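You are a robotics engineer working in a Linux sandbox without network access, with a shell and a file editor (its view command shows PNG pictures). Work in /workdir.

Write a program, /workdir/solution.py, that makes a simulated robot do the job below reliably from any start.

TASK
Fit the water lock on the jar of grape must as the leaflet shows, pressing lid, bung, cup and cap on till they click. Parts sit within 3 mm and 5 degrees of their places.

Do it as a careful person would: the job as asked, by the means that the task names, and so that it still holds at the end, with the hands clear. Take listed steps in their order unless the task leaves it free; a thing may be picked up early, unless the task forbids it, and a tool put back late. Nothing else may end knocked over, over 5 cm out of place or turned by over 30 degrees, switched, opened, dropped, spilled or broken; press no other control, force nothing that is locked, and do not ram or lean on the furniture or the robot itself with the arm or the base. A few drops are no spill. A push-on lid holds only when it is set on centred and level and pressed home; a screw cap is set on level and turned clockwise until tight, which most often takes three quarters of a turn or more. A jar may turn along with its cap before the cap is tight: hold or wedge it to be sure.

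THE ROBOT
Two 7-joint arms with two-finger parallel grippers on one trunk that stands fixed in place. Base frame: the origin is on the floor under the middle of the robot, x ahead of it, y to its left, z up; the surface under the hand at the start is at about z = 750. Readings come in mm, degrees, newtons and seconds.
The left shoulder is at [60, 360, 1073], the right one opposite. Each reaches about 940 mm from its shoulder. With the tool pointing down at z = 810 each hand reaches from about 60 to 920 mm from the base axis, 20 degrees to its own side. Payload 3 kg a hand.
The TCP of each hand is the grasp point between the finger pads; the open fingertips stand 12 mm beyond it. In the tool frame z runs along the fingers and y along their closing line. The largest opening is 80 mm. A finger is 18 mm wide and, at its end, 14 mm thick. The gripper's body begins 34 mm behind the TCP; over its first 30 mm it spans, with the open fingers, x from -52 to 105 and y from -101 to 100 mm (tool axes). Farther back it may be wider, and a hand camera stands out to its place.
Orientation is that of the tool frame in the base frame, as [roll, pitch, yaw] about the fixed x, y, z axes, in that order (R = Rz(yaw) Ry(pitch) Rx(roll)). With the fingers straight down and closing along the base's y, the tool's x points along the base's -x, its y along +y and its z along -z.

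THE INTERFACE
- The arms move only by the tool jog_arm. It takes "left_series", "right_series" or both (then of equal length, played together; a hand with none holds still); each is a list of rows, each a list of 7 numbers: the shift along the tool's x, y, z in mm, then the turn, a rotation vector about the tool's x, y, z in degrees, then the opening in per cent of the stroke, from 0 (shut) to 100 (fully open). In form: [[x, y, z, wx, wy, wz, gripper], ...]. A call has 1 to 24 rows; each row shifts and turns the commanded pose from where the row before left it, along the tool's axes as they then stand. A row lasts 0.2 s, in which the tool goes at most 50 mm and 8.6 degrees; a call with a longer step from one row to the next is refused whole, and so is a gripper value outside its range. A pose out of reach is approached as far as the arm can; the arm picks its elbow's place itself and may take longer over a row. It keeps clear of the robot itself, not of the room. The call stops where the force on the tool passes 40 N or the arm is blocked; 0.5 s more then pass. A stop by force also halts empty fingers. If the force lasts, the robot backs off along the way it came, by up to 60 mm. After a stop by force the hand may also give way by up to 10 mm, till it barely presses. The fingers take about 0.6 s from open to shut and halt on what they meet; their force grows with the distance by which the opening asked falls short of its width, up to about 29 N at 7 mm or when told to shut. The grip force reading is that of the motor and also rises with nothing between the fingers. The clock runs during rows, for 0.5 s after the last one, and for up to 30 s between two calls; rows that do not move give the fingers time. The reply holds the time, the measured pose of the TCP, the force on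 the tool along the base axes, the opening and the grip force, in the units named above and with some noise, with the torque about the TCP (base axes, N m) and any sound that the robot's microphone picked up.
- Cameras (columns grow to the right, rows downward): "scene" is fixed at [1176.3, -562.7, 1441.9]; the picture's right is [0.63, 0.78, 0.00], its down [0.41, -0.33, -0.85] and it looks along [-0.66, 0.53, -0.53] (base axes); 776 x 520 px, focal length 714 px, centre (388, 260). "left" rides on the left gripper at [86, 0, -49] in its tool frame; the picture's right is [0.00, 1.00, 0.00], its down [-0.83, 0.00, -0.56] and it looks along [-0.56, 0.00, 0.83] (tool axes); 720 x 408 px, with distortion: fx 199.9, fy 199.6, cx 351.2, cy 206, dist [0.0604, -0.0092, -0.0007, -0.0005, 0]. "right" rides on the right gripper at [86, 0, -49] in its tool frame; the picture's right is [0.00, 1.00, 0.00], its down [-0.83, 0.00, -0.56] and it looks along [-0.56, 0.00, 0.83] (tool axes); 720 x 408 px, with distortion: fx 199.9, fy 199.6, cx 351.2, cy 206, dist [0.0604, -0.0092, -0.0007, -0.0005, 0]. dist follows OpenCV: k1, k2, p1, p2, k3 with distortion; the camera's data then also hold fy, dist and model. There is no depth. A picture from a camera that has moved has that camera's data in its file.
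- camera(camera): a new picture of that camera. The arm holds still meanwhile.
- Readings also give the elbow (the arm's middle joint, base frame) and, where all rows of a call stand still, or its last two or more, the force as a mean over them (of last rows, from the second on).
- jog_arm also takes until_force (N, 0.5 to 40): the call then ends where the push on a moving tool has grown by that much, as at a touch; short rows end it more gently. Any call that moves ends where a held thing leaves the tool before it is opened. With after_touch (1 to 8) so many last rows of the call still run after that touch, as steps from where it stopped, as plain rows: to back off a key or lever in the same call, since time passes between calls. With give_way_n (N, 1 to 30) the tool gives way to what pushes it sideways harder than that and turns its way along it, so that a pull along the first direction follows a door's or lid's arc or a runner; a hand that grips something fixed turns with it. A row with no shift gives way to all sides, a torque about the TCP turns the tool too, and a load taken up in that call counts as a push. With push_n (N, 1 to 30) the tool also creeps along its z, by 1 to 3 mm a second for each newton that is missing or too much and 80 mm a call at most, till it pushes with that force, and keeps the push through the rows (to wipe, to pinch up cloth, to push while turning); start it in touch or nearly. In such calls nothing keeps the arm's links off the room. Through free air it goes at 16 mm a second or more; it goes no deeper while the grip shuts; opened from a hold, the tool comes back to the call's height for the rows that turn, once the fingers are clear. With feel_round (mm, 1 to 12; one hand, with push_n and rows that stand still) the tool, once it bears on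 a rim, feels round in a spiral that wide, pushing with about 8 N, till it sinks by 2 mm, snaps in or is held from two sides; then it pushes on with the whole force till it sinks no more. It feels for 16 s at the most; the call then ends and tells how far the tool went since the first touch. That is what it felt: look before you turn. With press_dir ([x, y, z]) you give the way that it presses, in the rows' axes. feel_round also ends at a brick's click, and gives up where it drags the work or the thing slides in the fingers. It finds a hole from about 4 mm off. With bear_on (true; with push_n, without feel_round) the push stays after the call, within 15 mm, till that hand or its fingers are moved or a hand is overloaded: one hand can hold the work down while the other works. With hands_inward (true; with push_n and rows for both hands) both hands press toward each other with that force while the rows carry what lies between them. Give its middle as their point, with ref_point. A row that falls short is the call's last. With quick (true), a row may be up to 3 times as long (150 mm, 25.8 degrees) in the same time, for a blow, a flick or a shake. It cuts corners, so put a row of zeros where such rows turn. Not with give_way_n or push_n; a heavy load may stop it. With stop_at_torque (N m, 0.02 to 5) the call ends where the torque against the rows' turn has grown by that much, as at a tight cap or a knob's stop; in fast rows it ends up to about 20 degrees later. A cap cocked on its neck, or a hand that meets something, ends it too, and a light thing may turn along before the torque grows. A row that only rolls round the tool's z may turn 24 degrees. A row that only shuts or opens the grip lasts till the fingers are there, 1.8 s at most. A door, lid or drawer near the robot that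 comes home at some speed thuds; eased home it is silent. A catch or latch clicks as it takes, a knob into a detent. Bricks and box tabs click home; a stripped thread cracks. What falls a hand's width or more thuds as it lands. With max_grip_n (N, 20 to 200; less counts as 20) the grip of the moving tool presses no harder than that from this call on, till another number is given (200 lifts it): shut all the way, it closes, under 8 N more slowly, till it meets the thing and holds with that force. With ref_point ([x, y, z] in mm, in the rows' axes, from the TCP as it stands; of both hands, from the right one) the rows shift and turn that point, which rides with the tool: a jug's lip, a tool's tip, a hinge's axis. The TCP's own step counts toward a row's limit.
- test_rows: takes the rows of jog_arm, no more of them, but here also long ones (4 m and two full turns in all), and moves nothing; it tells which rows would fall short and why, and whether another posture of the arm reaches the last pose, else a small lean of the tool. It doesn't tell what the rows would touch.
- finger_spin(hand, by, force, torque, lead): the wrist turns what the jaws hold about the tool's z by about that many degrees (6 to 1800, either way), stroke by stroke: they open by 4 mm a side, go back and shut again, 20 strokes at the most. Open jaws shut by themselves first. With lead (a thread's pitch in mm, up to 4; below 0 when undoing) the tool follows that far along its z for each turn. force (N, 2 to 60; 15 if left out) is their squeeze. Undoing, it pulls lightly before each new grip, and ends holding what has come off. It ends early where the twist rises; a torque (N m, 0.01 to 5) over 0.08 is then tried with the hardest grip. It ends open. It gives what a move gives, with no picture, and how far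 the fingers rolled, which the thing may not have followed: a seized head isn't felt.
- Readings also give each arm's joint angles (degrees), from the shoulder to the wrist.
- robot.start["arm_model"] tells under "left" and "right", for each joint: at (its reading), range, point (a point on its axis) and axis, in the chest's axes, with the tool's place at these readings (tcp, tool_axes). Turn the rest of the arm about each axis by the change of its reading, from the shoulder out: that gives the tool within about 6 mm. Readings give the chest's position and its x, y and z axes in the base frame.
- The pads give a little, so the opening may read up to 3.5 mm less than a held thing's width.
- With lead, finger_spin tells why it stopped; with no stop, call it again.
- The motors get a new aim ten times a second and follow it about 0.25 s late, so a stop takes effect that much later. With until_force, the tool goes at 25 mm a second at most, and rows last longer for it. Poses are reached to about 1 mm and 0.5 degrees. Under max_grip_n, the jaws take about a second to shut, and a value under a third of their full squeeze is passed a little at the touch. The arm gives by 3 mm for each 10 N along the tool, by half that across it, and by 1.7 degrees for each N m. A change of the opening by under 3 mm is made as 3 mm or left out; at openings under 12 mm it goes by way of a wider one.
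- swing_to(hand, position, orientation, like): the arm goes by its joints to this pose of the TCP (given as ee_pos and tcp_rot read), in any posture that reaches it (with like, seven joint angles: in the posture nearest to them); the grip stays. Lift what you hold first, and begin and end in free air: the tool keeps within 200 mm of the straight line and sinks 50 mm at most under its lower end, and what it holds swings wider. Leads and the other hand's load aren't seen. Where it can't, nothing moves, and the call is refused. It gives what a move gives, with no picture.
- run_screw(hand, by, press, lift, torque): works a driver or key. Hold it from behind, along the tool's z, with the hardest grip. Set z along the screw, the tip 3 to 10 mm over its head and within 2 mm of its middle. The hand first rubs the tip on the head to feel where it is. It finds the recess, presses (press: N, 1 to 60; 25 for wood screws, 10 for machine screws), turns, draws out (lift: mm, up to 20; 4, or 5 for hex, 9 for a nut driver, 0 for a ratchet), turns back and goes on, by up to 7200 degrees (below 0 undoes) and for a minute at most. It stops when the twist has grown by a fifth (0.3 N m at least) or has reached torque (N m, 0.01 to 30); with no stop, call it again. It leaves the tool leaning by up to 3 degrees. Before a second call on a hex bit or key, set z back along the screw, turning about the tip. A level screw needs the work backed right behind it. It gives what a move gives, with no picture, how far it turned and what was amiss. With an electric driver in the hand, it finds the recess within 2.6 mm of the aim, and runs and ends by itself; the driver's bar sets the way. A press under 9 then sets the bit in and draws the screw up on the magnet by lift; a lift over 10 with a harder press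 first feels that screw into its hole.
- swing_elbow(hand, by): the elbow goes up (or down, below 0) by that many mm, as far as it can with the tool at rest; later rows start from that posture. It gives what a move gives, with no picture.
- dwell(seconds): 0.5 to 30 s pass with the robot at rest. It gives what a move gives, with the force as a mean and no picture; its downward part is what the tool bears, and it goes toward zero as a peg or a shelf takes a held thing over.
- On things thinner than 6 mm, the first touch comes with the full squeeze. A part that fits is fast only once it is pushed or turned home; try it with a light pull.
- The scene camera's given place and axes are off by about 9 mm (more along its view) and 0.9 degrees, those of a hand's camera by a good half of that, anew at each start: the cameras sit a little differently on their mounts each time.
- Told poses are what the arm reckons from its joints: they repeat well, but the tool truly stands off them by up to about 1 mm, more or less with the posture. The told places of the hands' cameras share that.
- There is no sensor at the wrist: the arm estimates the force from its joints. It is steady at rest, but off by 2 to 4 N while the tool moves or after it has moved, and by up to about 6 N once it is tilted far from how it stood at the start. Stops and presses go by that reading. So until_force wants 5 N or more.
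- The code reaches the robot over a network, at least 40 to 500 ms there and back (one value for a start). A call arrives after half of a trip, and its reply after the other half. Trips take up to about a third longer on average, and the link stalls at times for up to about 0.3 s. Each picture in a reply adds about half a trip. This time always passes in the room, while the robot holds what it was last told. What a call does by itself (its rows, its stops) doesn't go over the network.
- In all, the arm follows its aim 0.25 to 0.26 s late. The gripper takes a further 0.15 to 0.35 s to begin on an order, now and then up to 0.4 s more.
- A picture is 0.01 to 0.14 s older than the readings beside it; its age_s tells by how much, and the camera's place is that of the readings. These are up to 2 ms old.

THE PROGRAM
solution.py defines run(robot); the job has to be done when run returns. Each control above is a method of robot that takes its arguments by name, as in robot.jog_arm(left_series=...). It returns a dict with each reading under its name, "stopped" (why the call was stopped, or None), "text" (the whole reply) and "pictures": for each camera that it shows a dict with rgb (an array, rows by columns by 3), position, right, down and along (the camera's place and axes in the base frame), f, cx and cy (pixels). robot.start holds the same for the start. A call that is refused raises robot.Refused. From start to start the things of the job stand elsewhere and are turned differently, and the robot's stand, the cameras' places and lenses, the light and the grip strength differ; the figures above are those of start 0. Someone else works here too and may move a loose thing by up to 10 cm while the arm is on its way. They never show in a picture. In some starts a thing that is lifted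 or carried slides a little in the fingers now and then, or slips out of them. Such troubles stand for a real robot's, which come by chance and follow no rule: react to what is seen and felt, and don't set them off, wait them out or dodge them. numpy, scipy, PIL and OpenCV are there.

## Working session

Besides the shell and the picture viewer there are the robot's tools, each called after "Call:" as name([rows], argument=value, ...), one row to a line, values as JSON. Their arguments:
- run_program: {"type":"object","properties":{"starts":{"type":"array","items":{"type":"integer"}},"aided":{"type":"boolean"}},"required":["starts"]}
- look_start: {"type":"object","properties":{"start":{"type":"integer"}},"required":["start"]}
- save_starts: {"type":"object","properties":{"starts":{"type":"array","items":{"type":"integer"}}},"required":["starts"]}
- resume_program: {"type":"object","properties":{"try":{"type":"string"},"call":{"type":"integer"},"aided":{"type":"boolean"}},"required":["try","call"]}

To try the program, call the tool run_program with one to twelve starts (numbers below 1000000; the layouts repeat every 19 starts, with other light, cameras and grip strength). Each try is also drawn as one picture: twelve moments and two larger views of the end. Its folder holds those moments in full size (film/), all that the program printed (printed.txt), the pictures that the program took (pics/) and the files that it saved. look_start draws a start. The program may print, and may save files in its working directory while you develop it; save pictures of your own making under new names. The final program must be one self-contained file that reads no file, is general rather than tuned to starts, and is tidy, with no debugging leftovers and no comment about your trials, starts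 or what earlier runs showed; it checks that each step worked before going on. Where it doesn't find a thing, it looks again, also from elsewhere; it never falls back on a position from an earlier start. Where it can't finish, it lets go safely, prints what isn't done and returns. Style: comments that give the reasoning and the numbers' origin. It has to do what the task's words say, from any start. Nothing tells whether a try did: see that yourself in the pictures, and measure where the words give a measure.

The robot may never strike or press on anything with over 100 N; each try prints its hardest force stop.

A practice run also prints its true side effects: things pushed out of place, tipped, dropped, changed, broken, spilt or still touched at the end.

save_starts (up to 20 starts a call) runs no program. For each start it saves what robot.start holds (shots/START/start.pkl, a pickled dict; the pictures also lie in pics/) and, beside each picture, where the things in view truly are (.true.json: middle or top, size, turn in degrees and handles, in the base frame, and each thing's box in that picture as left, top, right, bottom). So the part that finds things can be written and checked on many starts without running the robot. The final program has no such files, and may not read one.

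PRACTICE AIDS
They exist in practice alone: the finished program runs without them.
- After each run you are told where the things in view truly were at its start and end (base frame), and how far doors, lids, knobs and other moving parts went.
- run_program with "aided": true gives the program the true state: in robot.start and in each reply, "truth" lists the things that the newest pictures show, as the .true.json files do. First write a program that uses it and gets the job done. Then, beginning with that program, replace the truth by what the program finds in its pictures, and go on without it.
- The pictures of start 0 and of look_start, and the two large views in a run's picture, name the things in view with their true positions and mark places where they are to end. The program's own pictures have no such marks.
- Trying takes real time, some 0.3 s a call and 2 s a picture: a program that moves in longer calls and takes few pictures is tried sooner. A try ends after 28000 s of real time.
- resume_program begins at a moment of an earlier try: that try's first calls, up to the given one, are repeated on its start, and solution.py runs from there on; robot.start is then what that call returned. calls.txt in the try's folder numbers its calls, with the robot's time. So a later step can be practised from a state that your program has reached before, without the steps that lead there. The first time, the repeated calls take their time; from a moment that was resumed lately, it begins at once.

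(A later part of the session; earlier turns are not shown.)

```bash
cd /workdir/dev; cat p8*.py
```

```text
# ------------------------------------------------------------------------------------- the job

# Nothing on the table stands higher than the leaflet, so the survey keeps over this roof.
ROOF = Block("roof", shift([700, 0, TABLE]), [(500, 275), (-500, 275), (-500, 0), (500, 0)], 2400)
# Survey views for the left hand, as the eye's place from the jar and the tool's yaw; the right
# hand's are mirrored.  They go round the jar, so that nothing stays behind it.
SURVEY = (((-150, 100, 1140), 0), ((-10, 240, 1130), -80), ((120, 70, 1140), -160))
BELL_RISE = 30.0             # the bell is let go at most this far over its seat


def flat_ways(name):
    """The ways to put a part down: standing, or lying with its top toward the robot, as that is
    the easiest to take for seating.  The cup can't stand on its stem."""
    standing = [np.eye(4)] * (name != "cup")
    lying = [turn(Z, yaw) @ turn(Y, LYING[name][0]) for yaw in (180, 135, 225, 90, 270) if name in LYING]
    return [Round(name, T) for T in standing + lying]


class Job:
    def __init__(self, robot):
        self.driver = Driver(robot)
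        self.lenses = {hand: Lens() for hand in HANDS}
        self.first = {name: View(picture, Lens()) for name, picture in robot.start["pictures"].items()}
        self.mounts = {hand: inv(self.first[hand].told) @ self.driver.tool(hand) for hand in HANDS}
        self.things = {}                         # each thing by its name, as last seen
        self.home = []                           # the parts that are fitted
        self.views = []                          # the newest survey
        self.taken = None                        # the held part as it was taken, in the tool frame
        self.hand = HANDS[0]                     # the hand that worked last
        self.unchecked = ORDER[1:]               # later parts that may have to be moved first
        self.setbacks = self.touches = 0         # troubles with, and finishing touches to, this part

    # -- what is where
    @property
    def next(self):
        return ORDER[len(self.home)]

    def around(self, *left_out):
        return [thing for name, thing in self.things.items() if name not in left_out]

    def seat(self, name, rise=0.0):
        return Round(name, moved(self.things["jar"].T, (SEAT[name] + rise) * Z))

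    def stack(self, turn_of=None):
        """The jar and what is fixed on it, now or at a part's turn; the bell is loose."""
        below = ORDER[:ORDER.index(turn_of)] if turn_of else self.home
        return [self.things["jar"]] + [self.seat(name) for name in below if name != "bell"]

    def entry(self, name):
        """How far over its seat the part is when its foot is level with the stack's top."""
        return max(thing.T[2, 3] + thing.height for thing in self.stack()) - self.seat(name).T[2, 3]

    def keep_stack(self, guess):
        self.things["jar"] = Round("jar", shift([*guess.things[-1].middle[:2], guess.things[0].T[2, 3]]))
        self.things.update({name: self.seat(name) for name in self.home})

    # -- looking
    def look(self, hand):
        view = View(self.driver.call("camera", camera=hand)["pictures"][hand], self.lenses[hand],
                    gap=self.driver.gap(hand))
        view.tool = view.told @ self.mounts[hand]
        return view

    def look_from(self, hand, eyes, target, yaw, things):
        """A picture of the target from the first of the eyes that the arm reaches with ease."""
        driver = self.driver
        yaws, tilts = (a.ravel() for a in np.meshgrid(np.arange(-180, 180, 20), np.arange(-50, 41, 10)))
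        for eye in eyes:
            tools = tool_down(yaw + yaws, tilts)
            tools[:, :3, 3] = eye - tools[:, :3, :3] @ CAMERA_AT
            # The picture is freest a little above its middle, away from the fingers.
            off = angle_between(unit(target - eye) @ tools[:, :3, :3], CAMERA_ALONG + [0.15, 0, 0.1])
            fit_for_it = (off < 25) & (driver.hand_room(hand, tools, things, driver.OPEN) > 10)
            if fit_for_it.any():
                q, cost = driver.postures(hand, tools[fit_for_it], things)
                cost += (off[fit_for_it] / 20) ** 2 + np.abs(yaws[fit_for_it]) / 40
                if cost.min() < 6:
                    driver.bring(hand, q[cost.argmin()], things)
                    driver.jaws(hand, driver.OPEN)
                    return [self.look(hand)]
        return []

    def survey(self, centre):
        views = []
        for hand in HANDS:
            if self.driver.load[hand] is None:
                mirror = np.array([1, SIDE[hand], 1])
                for eye, yaw in SURVEY:
                    eyes = [centre + eye * mirror - back * X for back in (0, 50, 100, 150)]
                    views += self.look_from(hand, eyes, centre + mirror * [0, 60, TABLE],
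                                            SIDE[hand] * yaw, [ROOF])
        for lens in self.lenses.values():
            own = [view.table_colour() for view in views if view.lens is lens]
            if lens.table_colour is None and own:
                lens.table_colour = np.median(own, 0)
        return views

    def take_stock(self):
        """Find everything afresh; for what is missing, look again from further to the sides."""
        driver = self.driver
        for hand in HANDS:
            if driver.hand_room(hand, driver.tool(hand), [ROOF], driver.OPEN, driver.load[hand]) < 10:
                driver.park(hand, self.around())
        jar = self.things.get("jar") or find_jar(list(self.first.values()), False)
        centre = np.array([650.0, 0, 0]) if jar is None else jar.middle * [1, 1, 0]
        held = [load.name for load in driver.load.values() if load]
        loose = [name for name in ORDER if name not in self.home + held]
        self.things, self.views = {}, []
        for aside in (0, 250, -250, 500, -500):
            views = self.survey(centre + aside * Y)
            self.views += views
            if "board" not in self.things:
                self.find_fixtures(self.views)
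            if "board" in self.things:
                self.find_loose([name for name in loose if name not in self.things], views,
                                centre + aside * Y)
                # The long search is kept for the part whose turn it is.
                if all(name in self.things for name in (loose if aside == 0 else loose[:not held])):
                    return
        raise Trouble(f"the {self.next if 'board' in self.things else 'jar'} was not found")

    def fit_fixtures(self, board, guesses, views, reaches):
        """The jar and the board are large and plain: they set the cameras right for all the rest."""
        stack = Guess(self.stack(), (10, 10, 0.4), 0.15)
        board = Guess([board], (10, 10, 0.3), (0.1, 0.1, 3))
        fit([stack, board] + guesses, views, self.around("jar", "board", "holder", *ORDER),
            reaches, calibrate=True)
        self.keep_stack(stack)
        self.things["board"] = board.things[0]

    def find_fixtures(self, views):
        jar = find_jar(views, "lid" in self.home)
        board = jar and find_board(views, [jar], jar.middle)
        if not board:
            return
        self.things["jar"] = jar
        self.fit_fixtures(board, [], views, (12, 9, 6, 4, 3, 2))
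        tall = self.stack()
        leaflet = find_leaflet(views, tall, jar.middle)
        if leaflet:
            guess = Guess([leaflet], (8, 8, 0.5), (0.3, 0.3, 3))
            fit([guess], views, tall, (6, 4, 3, 2))
            self.things["leaflet"] = guess.things[0]
        holder = find_holder(views, self.around("board"), self.things["board"])
        if holder:
            self.things["holder"] = holder

    def find_loose(self, names, views, centre):
        if not views:
            return
        tall, board = self.stack() + self.around("jar", "board", "holder", *ORDER), self.things["board"]
        parts = [find_part(name, views, tall, centre) for name in names]
        guesses = [Guess([at_rest(part, board)], (3, 3, 1), (2, 2, 4)) for part in parts if part]
        self.fit_fixtures(board, guesses, views, (3, 2, 1.5))
        self.things.update({g.things[0].name: at_rest(g.things[0], board) for g in guesses})
        if self.next in names and self.next not in self.things:
            perched = find_perched(self.next, views, self.stack())
            if perched:
                self.things[self.next] = perched

    # -- planning
    def direct_carries(self, part):
        """Ways to take the part as it lies and to seat it with the same grasp when its turn has
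        come, the best first."""
        name, stack = part.name, self.stack(part.name)
        things = stack + self.around("jar", *ORDER[:ORDER.index(name) + 1])
        goal = self.seat(name, BELL_RISE * (name == "bell"))
        grips = seating_grips(name, goal, stack)
        takes = [hold for hand in HANDS for hold in holds(self.driver, hand, part, grips, things)]
        return carries(self.driver, takes, grips, goal, things)

    def free_places(self, part, ways):
        """Poses in which the part could rest on bare ground with room all round, the best first."""
        board, jar = self.things["board"], self.things["jar"]
        spots = np.array([jar.middle * [1, 1, 0] + [x, y, BOARD - 4]
                          for x in range(-300, 151, 25) for y in range(-400, 401, 25)])
        size = np.hypot(part.radius, part.height / 2)
        rims = spots[:, None] + ring(size + 12, 0)
        on_board = (board.distance(rims) < 0).all(1)
        spots[:, 2] = np.where(on_board, BOARD, TABLE)
        others = self.around(part.name, "board")
        bare = np.where(on_board, *(votes(ground, self.views, self.stack(), spots[:, None] + disc(size + 12, 0))
                                    .mean(1) for ground in ("board", "table")))
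        room = np.min([thing.distance(spots + 20 * Z) - (50 if thing.middle[2] > 800 else 0)
                       for thing in others], 0)
        cost = (2 * want(room, size + 15, size + 70) + np.abs(spots[:, 0] - 580) / 150
                + np.linalg.norm(spots - part.middle, axis=1) / 300)
        cost[(bare < 0.6) | (~on_board & (board.distance(spots + 4 * Z) < size + 25))] = np.inf
        for _ in range(4):
            if np.isfinite(cost.min()):
                spot = spots[cost.argmin()]
                cost[np.linalg.norm(spots - spot, axis=1) < 80] = np.inf
                for way in ways:
                    yield way.at(moved(way.T, [*(spot - way.middle)[:2], spot[2] - way.lowest()]))

    def better_place(self, part, takes, grips, cost_now):
        """(take, leave, place) that moves the part to where it is easier to take; else None."""
        best = None
        for place in itertools.islice(self.free_places(part, flat_ways(part.name)), 14):
            moves = carries(self.driver, takes, grips, place, self.around(part.name))
            then = moves and self.direct_carries(place)
            # A second handling has to be worth its own risk.
            if then and max(moves[0][0], then[0][0]) + 1.5 < cost_now:
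                cost_now, best = max(moves[0][0], then[0][0]) + 1.5, (*moves[0][1:], place)
                if cost_now < min(take.cost for take in takes) + 3:
                    break
        return best

    # -- taking and leaving
    def measure_loose(self, name, hand, views):
        """Fit a loose part to one more close picture; it may have been moved since the last."""
        views.append(self.look(hand))
        newest, every = track([self.things[name]], views, self.around(name, "board"), (2, 2, 4))
        if newest.agreement < 0.7 * FOUND[name] or np.linalg.norm(newest.change[:3]) > 7:
            raise Trouble(f"the {name} is not where it was seen")
        self.things[name] = at_rest(every.things[0], self.things["board"])
        return every.things[0].middle

    def take(self, name, hold):
        driver, hand, views = self.driver, hold.hand, []
        grip = inv(self.things[name].T) @ hold.tool
        self.hand = hand
        driver.bring(hand, hold.above, self.around())
        driver.jaws(hand, hold.opening)
        for height in (22, 0):
            self.measure_loose(name, hand, views)
            if driver.line(hand, moved(self.things[name].T @ grip, height * Z), 5, until_force=8):
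                raise Trouble(f"the fingers met something on their way to the {name}")
        driver.settle(hand, self.things[name].T @ grip)
        middle = self.measure_loose(name, hand, views)
        driver.jaws(hand, 0)
        self.check_grip(hand, name)
        # The part is put where this camera saw it, so that the camera's own error drops out when
        # it aims.  The jaws draw its axis into the plane midway between them.
        part = self.things.pop(name)
        T = inv(driver.tool(hand)) @ moved(part.T, middle - part.middle)
        axis, band = unit(T[:3, 2] * [1, 0, 1]), np.clip(grip[2, 3], *BAND[name][1:3])
        foot = (T[:3, 3] + band * T[:3, 2]) * [1, 0, 1] - band * axis
        self.taken = part.at(pose(np.column_stack([np.cross(Y, axis), Y, axis]), foot))
        driver.load[hand] = self.taken
        self.lift(hand)
        self.measure_held(hand)

    def lift(self, hand):
        """Go straight up.  A part that sticks is let go, as the jar would come up with it."""
        driver = self.driver
        up = moved(driver.tool(hand), APPROACH * Z)
        # The jar weighs about 13 N.
        if driver.line(hand, up, 5, until_force=10) and driver.load[hand]:
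            name = driver.load[hand].name
            self.let_go(hand)
            raise Trouble(f"the {name} did not come up with the hand")

    def check_grip(self, hand, name):
        # The pads give by 1 mm, and the soft parts squash by up to 8 more.
        if not -11 < self.driver.gap(hand) - 2 * BAND[name][0] < 2.5:
            self.driver.load[hand] = None
            raise Trouble(f"the jaws read {self.driver.gap(hand):.0f} mm: they don't hold the {name}")

    def measure_held(self, hand):
        """Take a picture and fit the held part to it; gives the picture.

        One picture tells the depth poorly, so the part is kept close to how it was taken, unless
        it fits clearly better elsewhere: then it has slid or turned between the pads."""
        driver, name = self.driver, self.taken.name
        driver.jaws(hand, 0)
        self.check_grip(hand, name)
        view = self.look(hand)
        guess = Guess([self.taken], 0.4, (0.3, 0.6, 0.3), held=True)
        fit([guess], [view], reaches=(3, 2, 1.5))

        def merit(rival):
            mm, degrees = gap_between(rival.things[0].T, self.taken.T)
            return rival.agreement - 0.01 * min(mm + degrees, 12)

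        if guess.agreement < 0.8:
            slid = [Guess([self.taken.at(shift([x, 0, z]) @ turn(Y, pitch) @ self.taken.T)],
                          (2.5, 0.4, 2.5), (0.3, 4, 0.3), held=True)
                    for x in (-5, 0, 5) for z in (-6, 0, 6, 12) for pitch in (-20, -10, 0, 10, 20)]
< truncated lines 280-288 >
...s.seen_in(view)
        return view

    def leaves(self, hand, goal):
        """How the hand can bring the part to the goal as it now holds it: one hold, or none."""
        grip = Grips(inv(self.driver.load[hand].T)[None], np.zeros(1), np.zeros(1))
        # The last 3 mm are left to the touch.
        return holds(self.driver, hand, goal.at(moved(goal.T, 3 * Z)), grip, self.around())

    def tool_for(self, hand, goal, like):
        """The tool pose that puts the held part at the goal, rolled as near to a pose as can be."""
        tools = goal.T @ turn(Z, np.arange(0, 360, 0.5)) @ inv(self.driver.load[hand].T)
        return tools[np.sum(tools[:, :3, :3] * like[:3, :3], (1, 2)).argmax()]

    def let_go(self, hand):
        driver = self.driver
        part, driver.load[hand] = driver.load[hand], None
        self.things[part.name] = part.at(driver.tool(hand) @ part.T)
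        driver.jaws(hand, 2 * BAND[part.name][0] + 9)
        driver.line(hand, moved(driver.tool(hand), APPROACH * Z), 12)

    def put_down(self, place, hold):
        driver, hand = self.driver, hold.hand
        driver.bring(hand, hold.above, self.around())
        self.measure_held(hand)
        tool = self.tool_for(hand, place, hold.tool)
        if not driver.line(hand, moved(tool, 10 * Z), 12, until_force=8):
            driver.line(hand, moved(tool, -1 * Z), 1.5, until_force=5)
        self.let_go(hand)

    def set_aside(self, hand):
        """Put what the hand holds on a free place."""
        part = self.driver.load[hand]
        for place in self.free_places(part.at(self.driver.tool(hand) @ part.T), flat_ways(part.name)):
            for hold in self.leaves(hand, place):
                return self.put_down(place, hold)
        raise Trouble(f"there is no place to put the {part.name} down")

    def relocate(self, name, ways):
        """Move a part that is hard to take and seat by these ways; tells whether it was moved."""
        part, cost = self.things[name], ways[0][0] if ways else np.inf
        if cost < 4.5:
            return False
        grips = all_grips(name)
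        takes = [hold for hand in HANDS for hold in holds(self.driver, hand, part, grips, self.around(name))]
        move = takes and self.better_place(part, takes, grips, cost)
        if not move:
            return False
        print(f"Moving the {name} to a better place.")
        self.take(name, move[0])
        self.put_down(move[2], move[1])
        self.take_stock()
        return True

    def prepare(self, name):
        """Before the stack grows and is in the arms' way, see to a part that will be hard to take,
        or that teeters on the board's edge and would roll away at a jolt."""
        part = self.things.get(name)
        if part:
            self.relocate(name, [] if teeters(part, self.things["board"]) else self.direct_carries(part))

    def fetch(self, name):
        """Take the part so that it can be seated, or else move it to where that can be done."""
        ways = self.direct_carries(self.things[name])
        if self.relocate(name, ways):
            return
        if not ways:
            raise Trouble(f"no hand can take the {name} where it lies")
        # After two setbacks with the best grasp, the next best are tried.
        ways = [way for way in ways if way[0] < ways[0][0] + 2]
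        self.take(name, ways[self.setbacks // 2 % len(ways)][1])

    # -- fitting
    def reaches(self, hand, tool):
        """Whether the hand can go straight to a pose nearby, clear of everything."""
        driver = self.driver
        way = blend(driver.tool(hand), tool, 4)
        return (np.isfinite(driver.follow(hand, driver.joints(hand)[None], way[:, None], self.around())[1][0])
                and driver.hand_room(hand, way, self.around(), driver.gap(hand), driver.load[hand]).min() > 6)

    def aim(self, name, hold):
        """Measure the held part and the stack in the same pictures, so that the camera's own
        error drops out; ends just over the stack, and gives the tool pose for the part at home."""
        driver, hand, views = self.driver, hold.hand, []
        driver.bring(hand, hold.above, self.around())
        above, entry = driver.tool(hand), self.entry(name)

        def look_at(tool):
            driver.settle(hand, tool, 1.0)
            views.append(self.measure_held(hand))
            newest, every = track(self.stack(), views, [], 0.15)
            if newest.seen > 25 and newest.agreement < 0.35:
                raise Trouble("the jar is not where it was seen")
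            self.keep_stack(every)

        # The first picture is taken from further over the jar, where the part hides less of it.
        toward = -unit(above[:3, :3] @ CAMERA_AT * [1, 1, 0])
        look_at(next((T for T in (moved(above, by * toward) for by in (45, 25))
                      if self.reaches(hand, T)), above))
        for rise in (25, 7):
            look_at(self.tool_for(hand, self.seat(name, entry + rise), hold.tool))
        tool = self.tool_for(hand, self.seat(name), hold.tool)
        driver.settle(hand, moved(tool, (entry + 3) * Z))
        return tool

    def press_till_click(self, hand):
        """The parts click at 16 to 24 N; the push is raised only as far as needed."""
        for newtons in (16, 24, 30):
            if self.driver.clicks < 1:
                self.driver.press(hand, newtons, 8)

    def press_home(self, name, hold):
        driver, hand = self.driver, hold.hand
        tool = self.aim(name, hold)

        def height():
            return (driver.tool(hand) - tool)[2, 3]

        driver.clicks = 0
        if not driver.line(hand, moved(tool, -7 * Z), 2, until_force=6) and not driver.clicks:
            raise Trouble(f"the {name} met nothing on its way down")
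        # A part that has gone in is first felt on its catch, some 3 mm over its seat.
        if height() > 6:
            driver.press(hand, 16, 6, feel_round=4)
            if height() > self.entry(name) - 3.5 and driver.clicks < 1:
                raise Trouble(f"the {name} stayed on the rim")
        self.press_till_click(hand)
        self.let_go(hand)

    def drop_in(self, name, hold):
        """The cup is too narrow for the fingers beside the bell, so they let go just over its rim."""
        driver, hand = self.driver, hold.hand
        tool = self.aim(name, hold)
        fingers = finger_balls(driver.gap(hand))
        lowest = (apply(tool, fingers[:, :3])[:, 2] - fingers[:, 3]).min()
        rim = self.seat("cup").T[2, 3] + self.seat("cup").height
        tool = moved(tool, max(0, rim + 2 - lowest) * Z)
        if driver.line(hand, tool, 3, until_force=5):
            raise Trouble("the bell met something on its way into the cup")
        driver.settle(hand, tool, 0.25)
        self.let_go(hand)
        self.things[name] = self.seat(name)

    def fit_held(self, hand):
        name = self.driver.load[hand].name
        leaves = self.leaves(hand, self.seat(name, BELL_RISE * (name == "bell")))
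        if not leaves or self.setbacks % 3 == 2:
            self.set_aside(hand)
            raise Trouble(f"the {name} was put down to be taken afresh")
        (self.drop_in if name == "bell" else self.press_home)(name, leaves[0])

    # -- checking and finishing
    def offset(self, part):
        """How far a part is from its seat: aside (mm), up (mm), and its tilt (degrees)."""
        off = part.middle - self.seat(part.name).middle
        return np.linalg.norm(off[:2]), off[2], angle_between(part.axis, Z)

    def inspect(self, name):
        """Measure a part on the stack in two close pictures from different sides."""
        hand, part, views = self.hand, self.things[name], []
        top = part.middle + part.height / 2 * Z
        # The bell shows only through the cup's mouth, so it is looked at from steeper above.
        eyes = ((45, 122), (60, 160)) if name == "bell" else ((80, 110), (110, 150))
        for hand, yaw in ((hand, 0), (hand, -70), (other(hand), 0), (other(hand), -70)):
            yaw *= SIDE[hand]
            if len(views) < 2:
                views += self.look_from(hand, [top + turn(Z, yaw)[:3, :3] @ [-back, 0, up]
                                               for back, up in eyes], top, yaw, self.around())
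        if not views:
            raise Trouble(f"no hand can look at the {name}")
        stack = Guess(self.stack(), (3, 3, 2), 0.15)
        # Of the bell only the top is seen; if that is at its height, the bell stands upright.
        guess = Guess([part], 3, 0.5 if name == "bell" else 3)
        fit([stack, guess], views, reaches=(8, 6, 4, 3, 2, 1.5))
        if guess.agreement < 0.7 * FOUND[name]:
            raise Trouble(f"the {name} is not seen where it was left")
        self.keep_stack(stack)
        self.things[name] = guess.things[0]

    def touch_top(self, part, gap, yaws, aside=np.zeros(3)):
        """Set the fingertips on a part's top, fingers down; gives the hand."""
        driver, things = self.driver, self.around()
        tools = moved(tool_down(yaws, 0), part.middle + aside + (part.height / 2 + FINGER_TIP) * Z)
        options = []
        for hand in HANDS:
            q, cost = driver.postures(hand, tools, things)
            above, worst = driver.follow(hand, q, [moved(tools, APPROACH * Z)], things)
            # The hand that looked at the part shares its camera's error, so it is preferred.
            cost = np.maximum(cost, worst) + 3 * (hand != self.hand)
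            options.append((cost.min(), hand, above[cost.argmin()], tools[cost.argmin()]))
        cost, hand, above, tool = min(options, key=lambda option: option[0])
        if not np.isfinite(cost):
            raise Trouble(f"no hand reaches the {part.name}'s top")
        driver.bring(hand, above, things)
        driver.jaws(hand, gap)
        driver.settle(hand, moved(tool, 18 * Z))
        if not driver.line(hand, moved(tool, -5 * Z), 2, until_force=5):
            raise Trouble(f"the fingers did not meet the {part.name}")
        if driver.tool(hand)[2, 3] - tool[2, 3] > 6:
            raise Trouble(f"the fingers met something over the {part.name}")
        return hand

    def press_from_above(self, part):
        """Let go, a part is free to centre itself; the fingertips span its top's rim."""
        hand = self.touch_top(part, 2 * BAND[part.name][0] - 20, np.arange(-180, 180, 20))
        self.press_till_click(hand)
        self.lift(hand)
        if self.driver.clicks > 0:
            self.things[part.name] = self.seat(part.name)

    def nudge(self, bell):
        """Drag the bell to the middle by its top.  The shut fingers just fit into the cup, with
        the most room along the tool's x, so that is laid along the way."""
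        driver, seat = self.driver, self.seat("bell")
        off = (bell.middle - seat.middle) * [1, 1, 0]
        yaw = np.degrees(np.arctan2(off[1], off[0]))
        hand = self.touch_top(bell, 0, yaw + np.array([0, 180]), -off / 2)
        driver.line(hand, moved(driver.tool(hand), -off), 0.7)
        self.lift(hand)
        self.things["bell"] = bell.at(moved(bell.T, -off / 2))

    def finish(self, name):
        """Look at a part that is on the stack: it is home, or gets a touch, or is taken again."""
        self.inspect(name)
        part = self.things[name]
        aside, rise, tilt = self.offset(part)
        if name == "bell":
            # A millimetre is kept for the error in measuring, as long as nudges are left.
            home = abs(rise) < 3 and aside < (2 if self.touches < 3 else 3)
            mend = self.nudge if abs(rise) < 3 else None
        else:
            # A part that has clicked is centred; the lid hides the jar's rim that it is compared with.
            home = self.driver.clicks > 0 and aside < (8 if name == "lid" else 3) and abs(rise) < 3 and tilt < 5
            mend = self.press_from_above if aside < 4 and tilt < 12 else None
        if home:
            if name == "lid":
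                self.things["jar"] = Round("jar", moved(self.things["jar"].T, (
                    part.middle - self.seat(name).middle) * [1, 1, 0]))
            self.home.append(name)
            self.things[name] = self.seat(name)
            self.setbacks = self.touches = self.driver.clicks = 0
            print(f"The {name} is fitted.")
        elif mend and self.touches < 3:
            self.touches += 1
            mend(part)
        else:
            self.touches = 0
            self.fetch(name)

    # -- the whole
    def step(self):
        driver, name = self.driver, self.next
        busy = [hand for hand in HANDS if driver.load[hand]]
        if busy and driver.load[busy[0]].name != name:
            self.set_aside(busy[0])
            self.take_stock()
        elif busy:
            self.fit_held(busy[0])
        elif name not in self.things:
            self.take_stock()
        elif self.unchecked:
            self.prepare(self.unchecked[0])
            self.unchecked = self.unchecked[1:]
        elif self.offset(self.things[name])[0] < 12:
            self.finish(name)
        else:
            self.fetch(name)

    def back_off(self):
        """After a trouble: let go of what was not properly taken, and draw a low hand straight up."""
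        driver = self.driver
        for hand in HANDS:
            if driver.load[hand] and driver.gap(hand) < 2 * BAND[driver.load[hand].name][0] - 11:
                driver.load[hand] = None
            if driver.tool(hand)[2, 3] < 1060:
                if driver.load[hand] is None and driver.asked[hand] == 0 and driver.gap(hand) > 5:
                    driver.jaws(hand, driver.gap(hand) + 16)
                self.lift(hand)

    def run(self):
        lost, troubles = False, []
        for _ in range(70):
            if len(self.home) == len(ORDER) or len(troubles) > 12 or troubles[-4:] == troubles[-1:] * 4 != []:
                break
            try:
                if lost:
                    self.back_off()
                    self.take_stock()
                lost = False
                self.step()
            except Trouble as trouble:
                print(f"Trouble: {trouble}.")
                troubles.append(str(trouble))
                lost, self.setbacks = True, self.setbacks + 1
        self.wind_up(lost)

    def wind_up(self, lost):
        """Leave nothing in the hands and the hands clear, and say what is not done."""
        driver = self.driver
        for hand in HANDS:
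            try:
                if lost:
                    self.back_off()
                if driver.load[hand] and "board" in self.things:
                    self.set_aside(hand)
                driver.park(hand, self.around() if "board" in self.things else [ROOF])
            except Trouble as trouble:
                print(f"Trouble: {trouble}.")
            lost = False
        left = ORDER[len(self.home):]
        print("Not done: " + ", ".join(left) + " not fitted." if left else "The water lock is fitted.")


def run(robot):
    Job(robot).run()
```

```bash
cd /workdir/dev; sed -n 272,295p p8.py; cat p1.py p2.py p3.py
```

```text
        def merit(rival):
            mm, degrees = gap_between(rival.things[0].T, self.taken.T)
            return rival.agreement - 0.01 * min(mm + degrees, 12)

        if guess.agreement < 0.8:
            slid = [Guess([self.taken.at(shift([x, 0, z]) @ turn(Y, pitch) @ self.taken.T)],
                          (2.5, 0.4, 2.5), (0.3, 4, 0.3), held=True)
                    for x in (-5, 0, 5) for z in (-6, 0, 6, 12) for pitch in (-20, -10, 0, 10, 20)]
            for rival in slid:
                fit([rival], [view], reaches=(6, 4, 3, 2, 1.5))
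            best = max(slid, key=merit)
            if merit(best) > guess.agreement + 0.12:
                guess, self.taken = best, best.things[0]
        if guess.agreement < 0.5 * FOUND[name]:
            raise Trouble(f"the {name} is not seen as it should be in the hand")
        driver.load[hand] = guess.things[0]
        view.load = guess.seen_in(view)
        return view

    def leaves(self, hand, goal):
        """How the hand can bring the part to the goal as it now holds it: one hold, or none."""
        grip = Grips(inv(self.driver.load[hand].T)[None], np.zeros(1), np.zeros(1))
        # The last 3 mm are left to the touch.
        return holds(self.driver, hand, goal.at(moved(goal.T, 3 * Z)), grip, self.around())
"""Fit the water lock on the jar of grape must.

The leaflet's order: lid on the jar, bung into the lid's collar, the cup's stem into the bung,
bell (closed end up) into the cup, cap on the cup.  All but the bell are pressed till they click.

Every part is round, so each is modelled as a few coaxial tubes.  The same models serve to
measure a part (their edges are fitted to the hand cameras' pictures), to tell what hides what,
and to keep the hand and arm clear.  Units are mm, degrees, newtons and pixels; a pose is a
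4 x 4 matrix, in the base frame unless said otherwise.
"""
import itertools
from collections import namedtuple

import cv2
import numpy as np
from scipy import linalg, ndimage
from scipy.spatial.transform import Rotation

# ------------------------------------------------------------------------------------ geometry

X, Y, Z = np.eye(3)


def unit(v):
    return v / np.maximum(np.linalg.norm(v, axis=-1, keepdims=True), 1e-9)


def pose(rotation=np.eye(3), position=(0, 0, 0)):
    rotation, position = np.asarray(rotation, float), np.asarray(position, float)
    T = np.zeros(np.broadcast_shapes(rotation.shape[:-2], position.shape[:-1]) + (4, 4))
    T[..., :3, :3], T[..., :3, 3], T[..., 3, 3] = rotation, position, 1
    return T


def shift(v):
    return pose(position=v)


def turn(axis, degrees):
    """The pose that turns about an axis through the origin; degrees may be an array."""
    angle = np.radians(np.asarray(degrees, float))[..., None, None]
    K = np.cross(np.eye(3), axis)
    return pose(np.eye(3) + np.sin(angle) * K + (1 - np.cos(angle)) * (K @ K))


def moved(T, v):
    """T shifted by v along the base's axes."""
    return shift(v) @ T


def apply(T, points):
    return points @ np.swapaxes(T[..., :3, :3], -1, -2) + T[..., None, :3, 3]


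inv = np.linalg.inv


def angle_between(a, b):
    return np.degrees(np.arccos(np.clip(np.sum(unit(a) * unit(b), -1), -1, 1)))


def axis_pose(position, axis):
    """A pose whose z is the given axis and whose y is level."""
    z = unit(np.asarray(axis, float))
    y = unit(np.cross(Z, z)) if abs(z[2]) < 0.9999 else unit(np.cross(z, X))
    return pose(np.column_stack([np.cross(y, z), y, z]), position)


def tool_down(yaw, tilt):
    """Fingers down, camera toward the robot at yaw 0; a tilt above 0 lowers the camera's side."""
    return turn(Z, yaw) @ pose(np.diag([-1.0, 1, -1])) @ turn(Y, -np.asarray(tilt, float))


def blend(A, B, count):
    """count poses evenly along the straight way from A (left out) to B."""
    u = np.arange(1, count + 1)[:, None] / count
    w = Rotation.from_matrix(A[:3, :3].T @ B[:3, :3]).as_rotvec()
    return pose(A[:3, :3] @ Rotation.from_rotvec(u * w).as_matrix(),
                A[:3, 3] + u * (B[:3, 3] - A[:3, 3]))


def gap_between(A, B):
    """How far two poses lie apart: (mm, degrees)."""
    return (np.linalg.norm(A[:3, 3] - B[:3, 3]),
            np.degrees(Rotation.from_matrix(A[:3, :3].T @ B[:3, :3]).magnitude()))


def ring(radius, z, count=16):
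    a = np.linspace(0, 2 * np.pi, count, endpoint=False)
    return np.column_stack([radius * np.cos(a), radius * np.sin(a), np.full(count, z)])


def disc(radius, z):
    return np.vstack([ring(radius * k / 3, z, 6 * k) for k in (1, 2, 3)])
# -------------------------------------------------------------------------------------- things

TABLE = 750.0                # the task's height of the work surface
BOARD = TABLE + 8            # top of the wine board

# Tubes as (inner radius, outer radius, from, to) up the part's own axis, as the part sits in the
# finished lock.  The sizes were measured in close pictures and with the jaws.
TUBES = {
    "jar": [(0, 56, 0, 128), (0, 50, 128, 142), (0, 41, 142, 165)],
    "lid": [(41.5, 44.6, 0, 10), (13, 44.6, 10, 12.5), (13, 19, 12.5, 29)],
    "bung": [(4.9, 12.55, 0, 13.7), (4.9, 17, 13.7, 26)],
    "cup": [(0, 4.2, 0, 26), (0, 20.7, 26, 29), (19.5, 20.7, 29, 81)],
    "bell": [(9.7, 11.25, 0, 38), (0, 11.25, 38, 40)],
    "cap": [(21.7, 24, 0, 11), (0, 24, 11, 14)],
    "holder": [(5.5, 18, 0, 28)],
}
# Dark lines as (radius, height): the glass jar's rim and the clear cup's fill line.
LINES = {"jar": [(38.9, 166)], "cup": [(20.8, 54)]}
BEVEL = 0.8                  # the parts' edges are broken by about this much
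# Height of each part's foot over the jar's foot when the part is home.
SEAT = {"lid": 155.0, "bung": 170.0, "cup": 171.0, "bell": 201.0, "cap": 241.0}
ORDER = list(SEAT)
# The band that the jaws take, as (radius, from, to), and the least and the wanted length of it
# on the pads.  The bell is taken by its very top: the fingers must stay out of the cup.
BAND = {"lid": (19, 13, 29, 9, 13), "bung": (17, 14, 26, 6, 9), "cup": (21, 26, 81, 12, 18),
        "bell": (11.5, 0, 40, 6, 8), "cap": (24, 0, 14, 7, 10)}


class Round:
    """A round thing: coaxial tubes about the z of its pose T."""

    def __init__(self, name, T):
        self.name, self.T = name, T
        self.tubes = np.array(TUBES[name], float)
        self.radius, self.height = self.tubes[:, 1].max(), self.tubes[:, 3].max()

    @property
    def axis(self):
        return self.T[:3, 2]

    @property
    def middle(self):
        return self.T[:3, 3] + self.axis * self.height / 2

    def at(self, T):
        return Round(self.name, T)

    def distance(self, points):
        """Signed distance from the thing, its hollows counted as filled."""
        p = apply(inv(self.T), points)
        r, h = np.hypot(p[..., 0], p[..., 1]), p[..., 2]
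        best = np.inf
        for _, r1, h0, h1 in self.tubes:
            a, b = r - r1, np.maximum(h0 - h, h - h1)
            best = np.minimum(best, np.where((a > 0) & (b > 0), np.hypot(a, b), np.maximum(a, b)))
        return best

    def hides(self, eye, points, grow=0.0):
        """Which of the points the thing, grown by so much, hides from the eye."""
        o = apply(inv(self.T), eye[None])[0]
        d = apply(inv(self.T), points) - o
        a = d[:, 0] ** 2 + d[:, 1] ** 2 + 1e-12
        mid = -(d[:, :2] @ o[:2]) / a
        miss = o[:2] @ o[:2] - a * mid ** 2       # squared distance of the ray from the axis
        dz = np.where(np.abs(d[:, 2]) < 1e-9, 1e-9, d[:, 2])
        hit = np.zeros(len(points), bool)
        for r0, r1, h0, h1 in self.tubes:
            ta, tb = (h0 - grow - o[2]) / dz, (h1 + grow - o[2]) / dz
            half = np.sqrt(np.maximum((r1 + grow) ** 2 - miss, 0) / a)
            t0 = np.maximum(np.maximum(np.minimum(ta, tb), mid - half), 0)
            t1 = np.minimum(np.minimum(np.maximum(ta, tb), mid + half), 1)
            bore = np.sqrt(np.maximum(max(r0 - grow, 0) ** 2 * (r0 > 0) - miss, 0) / a)
            hit |= (t1 > t0) & ((t0 < mid - bore) | (t1 > mid + bore))
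        return hit

    def corners(self):
        """The convex corners of its profile: radius, height, and which way each faces in both."""
        def solid(r, h):
            return any(r0 < r < r1 and h0 < h < h1 for r0, r1, h0, h1 in self.tubes)

        return [(r, h, out, up) for r0, r1, h0, h1 in self.tubes
                for r, out in ((r0, -1), (r1, 1)) for h, up in ((h0, -1), (h1, 1))
                if r and not solid(r - 0.01 * out, h + 0.01 * up)]

    def edges(self, eye, spacing):
        """Points on its rims, walls' outlines and dark lines; for each its direction, the shift
        to where its bevelled edge shows, and whether it is a dark line."""
        o = apply(inv(self.T), eye[None])[0]
        bare_glass = self.name == "jar"           # it has no edges to rely on
        rings = [(r, h, 0, 0) for r, h in LINES.get(self.name, [])]
        found = []
        for r, h, out, up in rings + ([] if bare_glass else self.corners()):
            radial = ring(1, 0, max(12, int(2 * np.pi * r / spacing)))
            points, along = r * radial + h * Z, np.cross(Z, radial)
            # The line of sight passes a corner where it leaves both faces on the same side.
            normal = unit(np.cross(points - o, along))
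            a, b = out * np.sum(normal * radial, 1), up * normal[:, 2]
            cut = BEVEL * (a * b > 0) * np.sign(a) * np.minimum(np.abs(a), np.abs(b))
            found.append((points, along, -cut[:, None] * normal, np.full(len(a), out == 0)))
        for _, r, h0, h1 in [] if bare_glass else self.tubes:
            if np.hypot(o[0], o[1]) > 1.05 * r:
                count = max(1, int((h1 - h0) / spacing))
                h = h0 + (np.arange(count) + 0.5) * (h1 - h0) / count
                for side in (-1, 1):
                    a = np.arctan2(o[1], o[0]) + side * np.arccos(r / np.hypot(o[0], o[1]))
                    found.append((np.outer(h, Z) + [r * np.cos(a), r * np.sin(a), 0],
                                  np.tile(Z, (count, 1)), np.zeros((count, 3)), np.zeros(count, bool)))
        points, along, inset, dark = map(np.concatenate, zip(*found))
        return apply(self.T, points), along @ self.T[:3, :3].T, inset @ self.T[:3, :3].T, dark

    def balls(self):
        """Balls (x, y, z, radius) in its own frame that cover it, for carrying it past things."""
        return np.array([[(r - 4) * np.cos(a), (r - 4) * np.sin(a), h, 7]
                         for _, r, h0, h1 in self.tubes for h in np.arange(h0 + 3, h1 + 1, 10)
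                         for a in np.linspace(0, 2 * np.pi, int(r / 2) + 1, endpoint=False)])

    def lowest(self):
        """Height of its lowest point."""
        lean = np.sqrt(max(0.0, 1 - self.axis[2] ** 2))
        return self.T[2, 3] + min(h * self.axis[2] - r * lean
                                  for _, r, h0, h1 in self.tubes for h in (h0, h1))


class Block:
    """A convex thing with flat faces: a section in x and z, drawn out along y."""

    def __init__(self, name, T, section, width):
        self.name, self.T = name, T
        self.section, self.width = np.array(section, float), width
        step = np.roll(self.section, -1, 0) - self.section
        normals = unit(np.column_stack([step[:, 1], 0 * step[:, 0], -step[:, 0]]))
        self.normals = np.vstack([normals, Y, -Y])
        self.offsets = np.r_[np.sum(normals[:, ::2] * self.section, 1), width / 2, width / 2]

    @property
    def middle(self):
        return self.T[:3, 3]

    def at(self, T):
        return Block(self.name, T, self.section, self.width)

    def distance(self, points):
        p = apply(inv(self.T), points)
        depth = p @ self.normals.T - self.offsets
        x, z, outside = p[..., 0], p[..., 2], np.inf
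        for (x0, z0), (dx, dz) in zip(self.section, np.roll(self.section, -1, 0) - self.section):
            u = np.clip(((x - x0) * dx + (z - z0) * dz) / (dx * dx + dz * dz), 0, 1)
            outside = np.minimum(outside, np.hypot(x - x0 - u * dx, z - z0 - u * dz))
        outside = np.hypot(outside * (depth[..., :-2].max(-1) > 0), depth[..., -2:].max(-1).clip(0))
        return np.where(outside > 0, outside, depth.max(-1))

    def hides(self, eye, points, grow=0.0):
        start = apply(inv(self.T), eye[None]) @ self.normals.T - self.offsets - grow
        rate = (points - eye) @ self.T[:3, :3] @ self.normals.T + 1e-12
        t = -start / rate
        return (np.where(rate < 0, t, 0).max(1).clip(0) < np.where(rate > 0, t, 1).min(1).clip(None, 1))

    def edges(self, eye, spacing):
        """Points on the outline of its first face (the board's top, the leaflet's page)."""
        (x0, z0), (x1, z1) = self.section[:2]
        w = self.width / 2
        corners = np.array([[x0, -w, z0], [x1, -w, z1], [x1, w, z1], [x0, w, z0]])
        points, along = [], []
        for a, b in zip(corners, np.roll(corners, -1, 0)):
            count = max(4, int(np.linalg.norm(b - a) / (3 * spacing)))
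            points.append(a + np.outer((np.arange(count) + 0.5) / count, b - a))
            along.append(np.tile(unit(b - a), (count, 1)))
        points = apply(self.T, np.vstack(points))
        return points, np.vstack(along) @ self.T[:3, :3].T, 0 * points, np.zeros(len(points), bool)


def board_at(T):
    """The wine board: 260 x 420 x 8."""
    return Block("board", T, [(130, 8), (-130, 8), (-130, 0), (130, 0)], 420)


def leaflet_at(T):
    """The leaflet: a leaning A3 page on a stand 193 deep and 265 high; it faces its own +x."""
    return Block("leaflet", T, [(0, 0), (-134, 265), (-193, 0)], 420)


# ---------------------------------------------------------------------------- the robot's shape

HANDS = ("left", "right")
SIDE = {"left": 1, "right": -1}
CAMERA_AT = np.array([86.0, 0, -49])            # the hand camera in the tool frame, as given
CAMERA_ALONG = unit(np.array([-0.56, 0, 0.83]))
FINGER_TIP, FINGER_HALF = 12.0, 9.0             # tips beyond the TCP; half a finger's width


def other(hand):
    return HANDS[1 - HANDS.index(hand)]


def grid_of_balls(xs, ys, zs, radius):
    return [(x, y, z, radius) for x in xs for y in ys for z in zs]


def finger_balls(gap):
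    """Balls (x, y, z, radius) in the tool frame that fill both fingers at an opening."""
    one = np.array(grid_of_balls((-7.5, 0, 7.5), (1.5, 7, 12.5), (10.5, 5, -1), 2.0)
                   + grid_of_balls((-3, 3), (8,), (-6,), 7.5)
                   + grid_of_balls((-3, 3), (13,), (-15,), 8.0)
                   + grid_of_balls((-3, 3), (18,), (-26,), 9.0)) + [0, gap / 2, 0, 0]
    return np.vstack([one, one * [1, -1, 1, 1]])


def hand_balls(hand):
    """The same for the gripper's body, camera and last wrist link, with 3 mm to spare."""
    return np.array(
        grid_of_balls((-11, 11), np.linspace(-89, 89, 11), (-47,), 16)           # body, low end
        + grid_of_balls((-16, 16), np.linspace(-85, 85, 9), (-70, -90, -108), 19)
        + grid_of_balls((-41,), (-7, 7), (-48, -64, -80), 14)                    # box on its back
        + [(90, 0, -56, 25), (70, 0, -72, 14), (55, 0, -83, 14), (40, 0, -94, 14)]    # camera
        + grid_of_balls((0,), (0,), (-128, -160, -190, -220, -250), 51)          # wrist
        + grid_of_balls((-14, 14), (SIDE[hand] * 42, SIDE[hand] * 62), (-128,), 31), float)


class Arm:
    """Kinematics of one arm from robot.start["arm_model"]; every method takes batches."""

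    def __init__(self, hand, start):
        model = start["arm_model"][hand]
        chest = pose(np.array(start["chest axes"]).T, start["chest position"])
        self.hand = hand
        self.zero = np.array(model["at"])
        self.low, self.high = np.array(model["range"]).T
        self.points = apply(chest, np.array(model["point"]))
        self.axes = unit(np.array(model["axis"]) @ chest[:3, :3].T)
        self.tool = chest @ pose(Rotation.from_matrix(np.array(model["tool_axes"]).T).as_matrix(),
                                 model["tcp"])
        self.shoulder = self.points[0]

    def forward(self, q):
        """Tool poses, and a point and the axis of each joint."""
        T, points, axes = np.tile(np.eye(4), (len(q), 1, 1)), [], []
        for j, (point, axis) in enumerate(zip(self.points, self.axes)):
            points.append(T[:, :3, :3] @ point + T[:, :3, 3])
            axes.append(T[:, :3, :3] @ axis)
            T = T @ shift(point) @ turn(axis, q[:, j] - self.zero[j]) @ shift(-point)
        return T @ self.tool, np.stack(points, 1), np.stack(axes, 1)

    def jacobian(self, q):
        """Tool poses and Jacobians; 300 mm count as much as one radian."""
        T, points, axes = self.forward(q)
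        sweep = np.cross(axes, T[:, None, :3, 3] - points) / 300
        return T, np.concatenate([sweep, axes], 2).transpose(0, 2, 1)

    def solve(self, goals, q, steps=12, centre=0.0):
        """Joint angles for the goals by least joint motion from q, as the arm itself goes;
        centre also draws the joints away from their ends.  Gives them and which goals are met."""
        q = np.array(np.broadcast_to(q, (len(goals), 7)), float)
        middle, half = (self.low + self.high) / 2, (self.high - self.low) / 2
        for step in range(steps + 1):
            T, J = self.jacobian(q)
            twist = Rotation.from_matrix(goals[:, :3, :3] @ T[:, :3, :3].transpose(0, 2, 1))
            error = np.hstack([(goals - T)[:, :3, 3] / 300, twist.as_rotvec()])
            if step == steps:
                return q, np.linalg.norm(error, axis=1) < 0.002
            pull = -centre * (step < steps - 5) * ((q - middle) / half) ** 5
            rest = error[..., None] - J @ pull[..., None]
            Jt = J.transpose(0, 2, 1)
            dq = pull + (Jt @ np.linalg.solve(J @ Jt + 1e-3 * np.eye(6), rest))[..., 0]
            dq *= np.minimum(1, 0.4 / np.abs(dq).max(1).clip(1e-9))[:, None]
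            q = np.clip(q + np.degrees(dq), self.low + 4, self.high - 4)

    def seeds(self, goals, swivel):
        """Elbow-up postures that point at the goals, with the last joint turned to suit."""
        wrist = goals[:, :3, 3] - 200 * goals[:, :3, 2] - self.shoulder
        bearing = -SIDE[self.hand] * np.degrees(np.arctan2(wrist[:, 1], wrist[:, 0]))
        q = np.tile([0, 15.0, swivel, 100, 0, 65, 0], (len(goals), 1))
        q[:, 0] = bearing - swivel
        T, _, axes = self.forward(q)
        have, want, axis = T[:, :3, 1], goals[:, :3, 1], axes[:, 6]
        roll = np.degrees(np.arctan2(np.sum(np.cross(have, want) * axis, 1), np.sum(have * want, 1)))
        middle = (self.low[6] + self.high[6]) / 2
        q[:, 6] = (roll - middle + 180) % 360 - 180 + middle
        return np.clip(q, self.low + 4, self.high - 4)

    def strain(self, q):
        """A cost that is 0 for an easy posture and grows near joint ends and singular postures."""
        room = np.minimum(q - self.low, self.high - q).min(1)
        weakest = np.linalg.svd(self.jacobian(q)[1], compute_uv=False)[:, -1]
        return 3 * np.clip(1 - room / 25, 0, 1) ** 2 + 8 * np.clip(1 - weakest / 0.3, 0, 1) ** 2

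    def balls(self, q):
        """Tool poses, and balls that cover the links from the wrist to the shoulder."""
        T, points, axes = self.forward(q)
        shoulder, elbow, wrist = points[:, 0], points[:, 3], points[:, 4]
        fore = axes[:, 4] * np.sign(np.sum(axes[:, 4] * (wrist - elbow), 1))[:, None]
        # The forearm bulges 130 mm to the inner side at the wrist, along the wrist's hinge.
        inner = axes[:, 5] * -SIDE[self.hand] * np.sign(self.axes[5, 1])
        balls = [(wrist + inner * side - fore * back, radius) for side, back, radius in (
            (0, 0, 62), (45, 0, 58), (80, 0, 56), (80, 50, 54), (65, 100, 54), (45, 150, 58),
            (15, 200, 66), (0, 260, 66), (0, 320, 68), (0, 384, 72))]
        balls += [((wrist + T[:, :3, 3] - 207 * T[:, :3, 2]) / 2, 58)]
        balls += [(elbow + axes[:, 3] * side, 70) for side in (-50, 50)]
        balls += [(shoulder + u * (points[:, 2] - shoulder), 85) for u in (0, 0.33, 0.67, 1)]
        return T, np.stack([c for c, _ in balls], 1), np.array([r for _, r in balls], float)


def clearance(centres, radii, things):
    """Least distance of each batch of balls from the table and the things."""
    distance = centres[..., 2] - TABLE
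    for thing in things:
        distance = np.minimum(distance, thing.distance(centres))
    return (distance - radii).min(-1)
```

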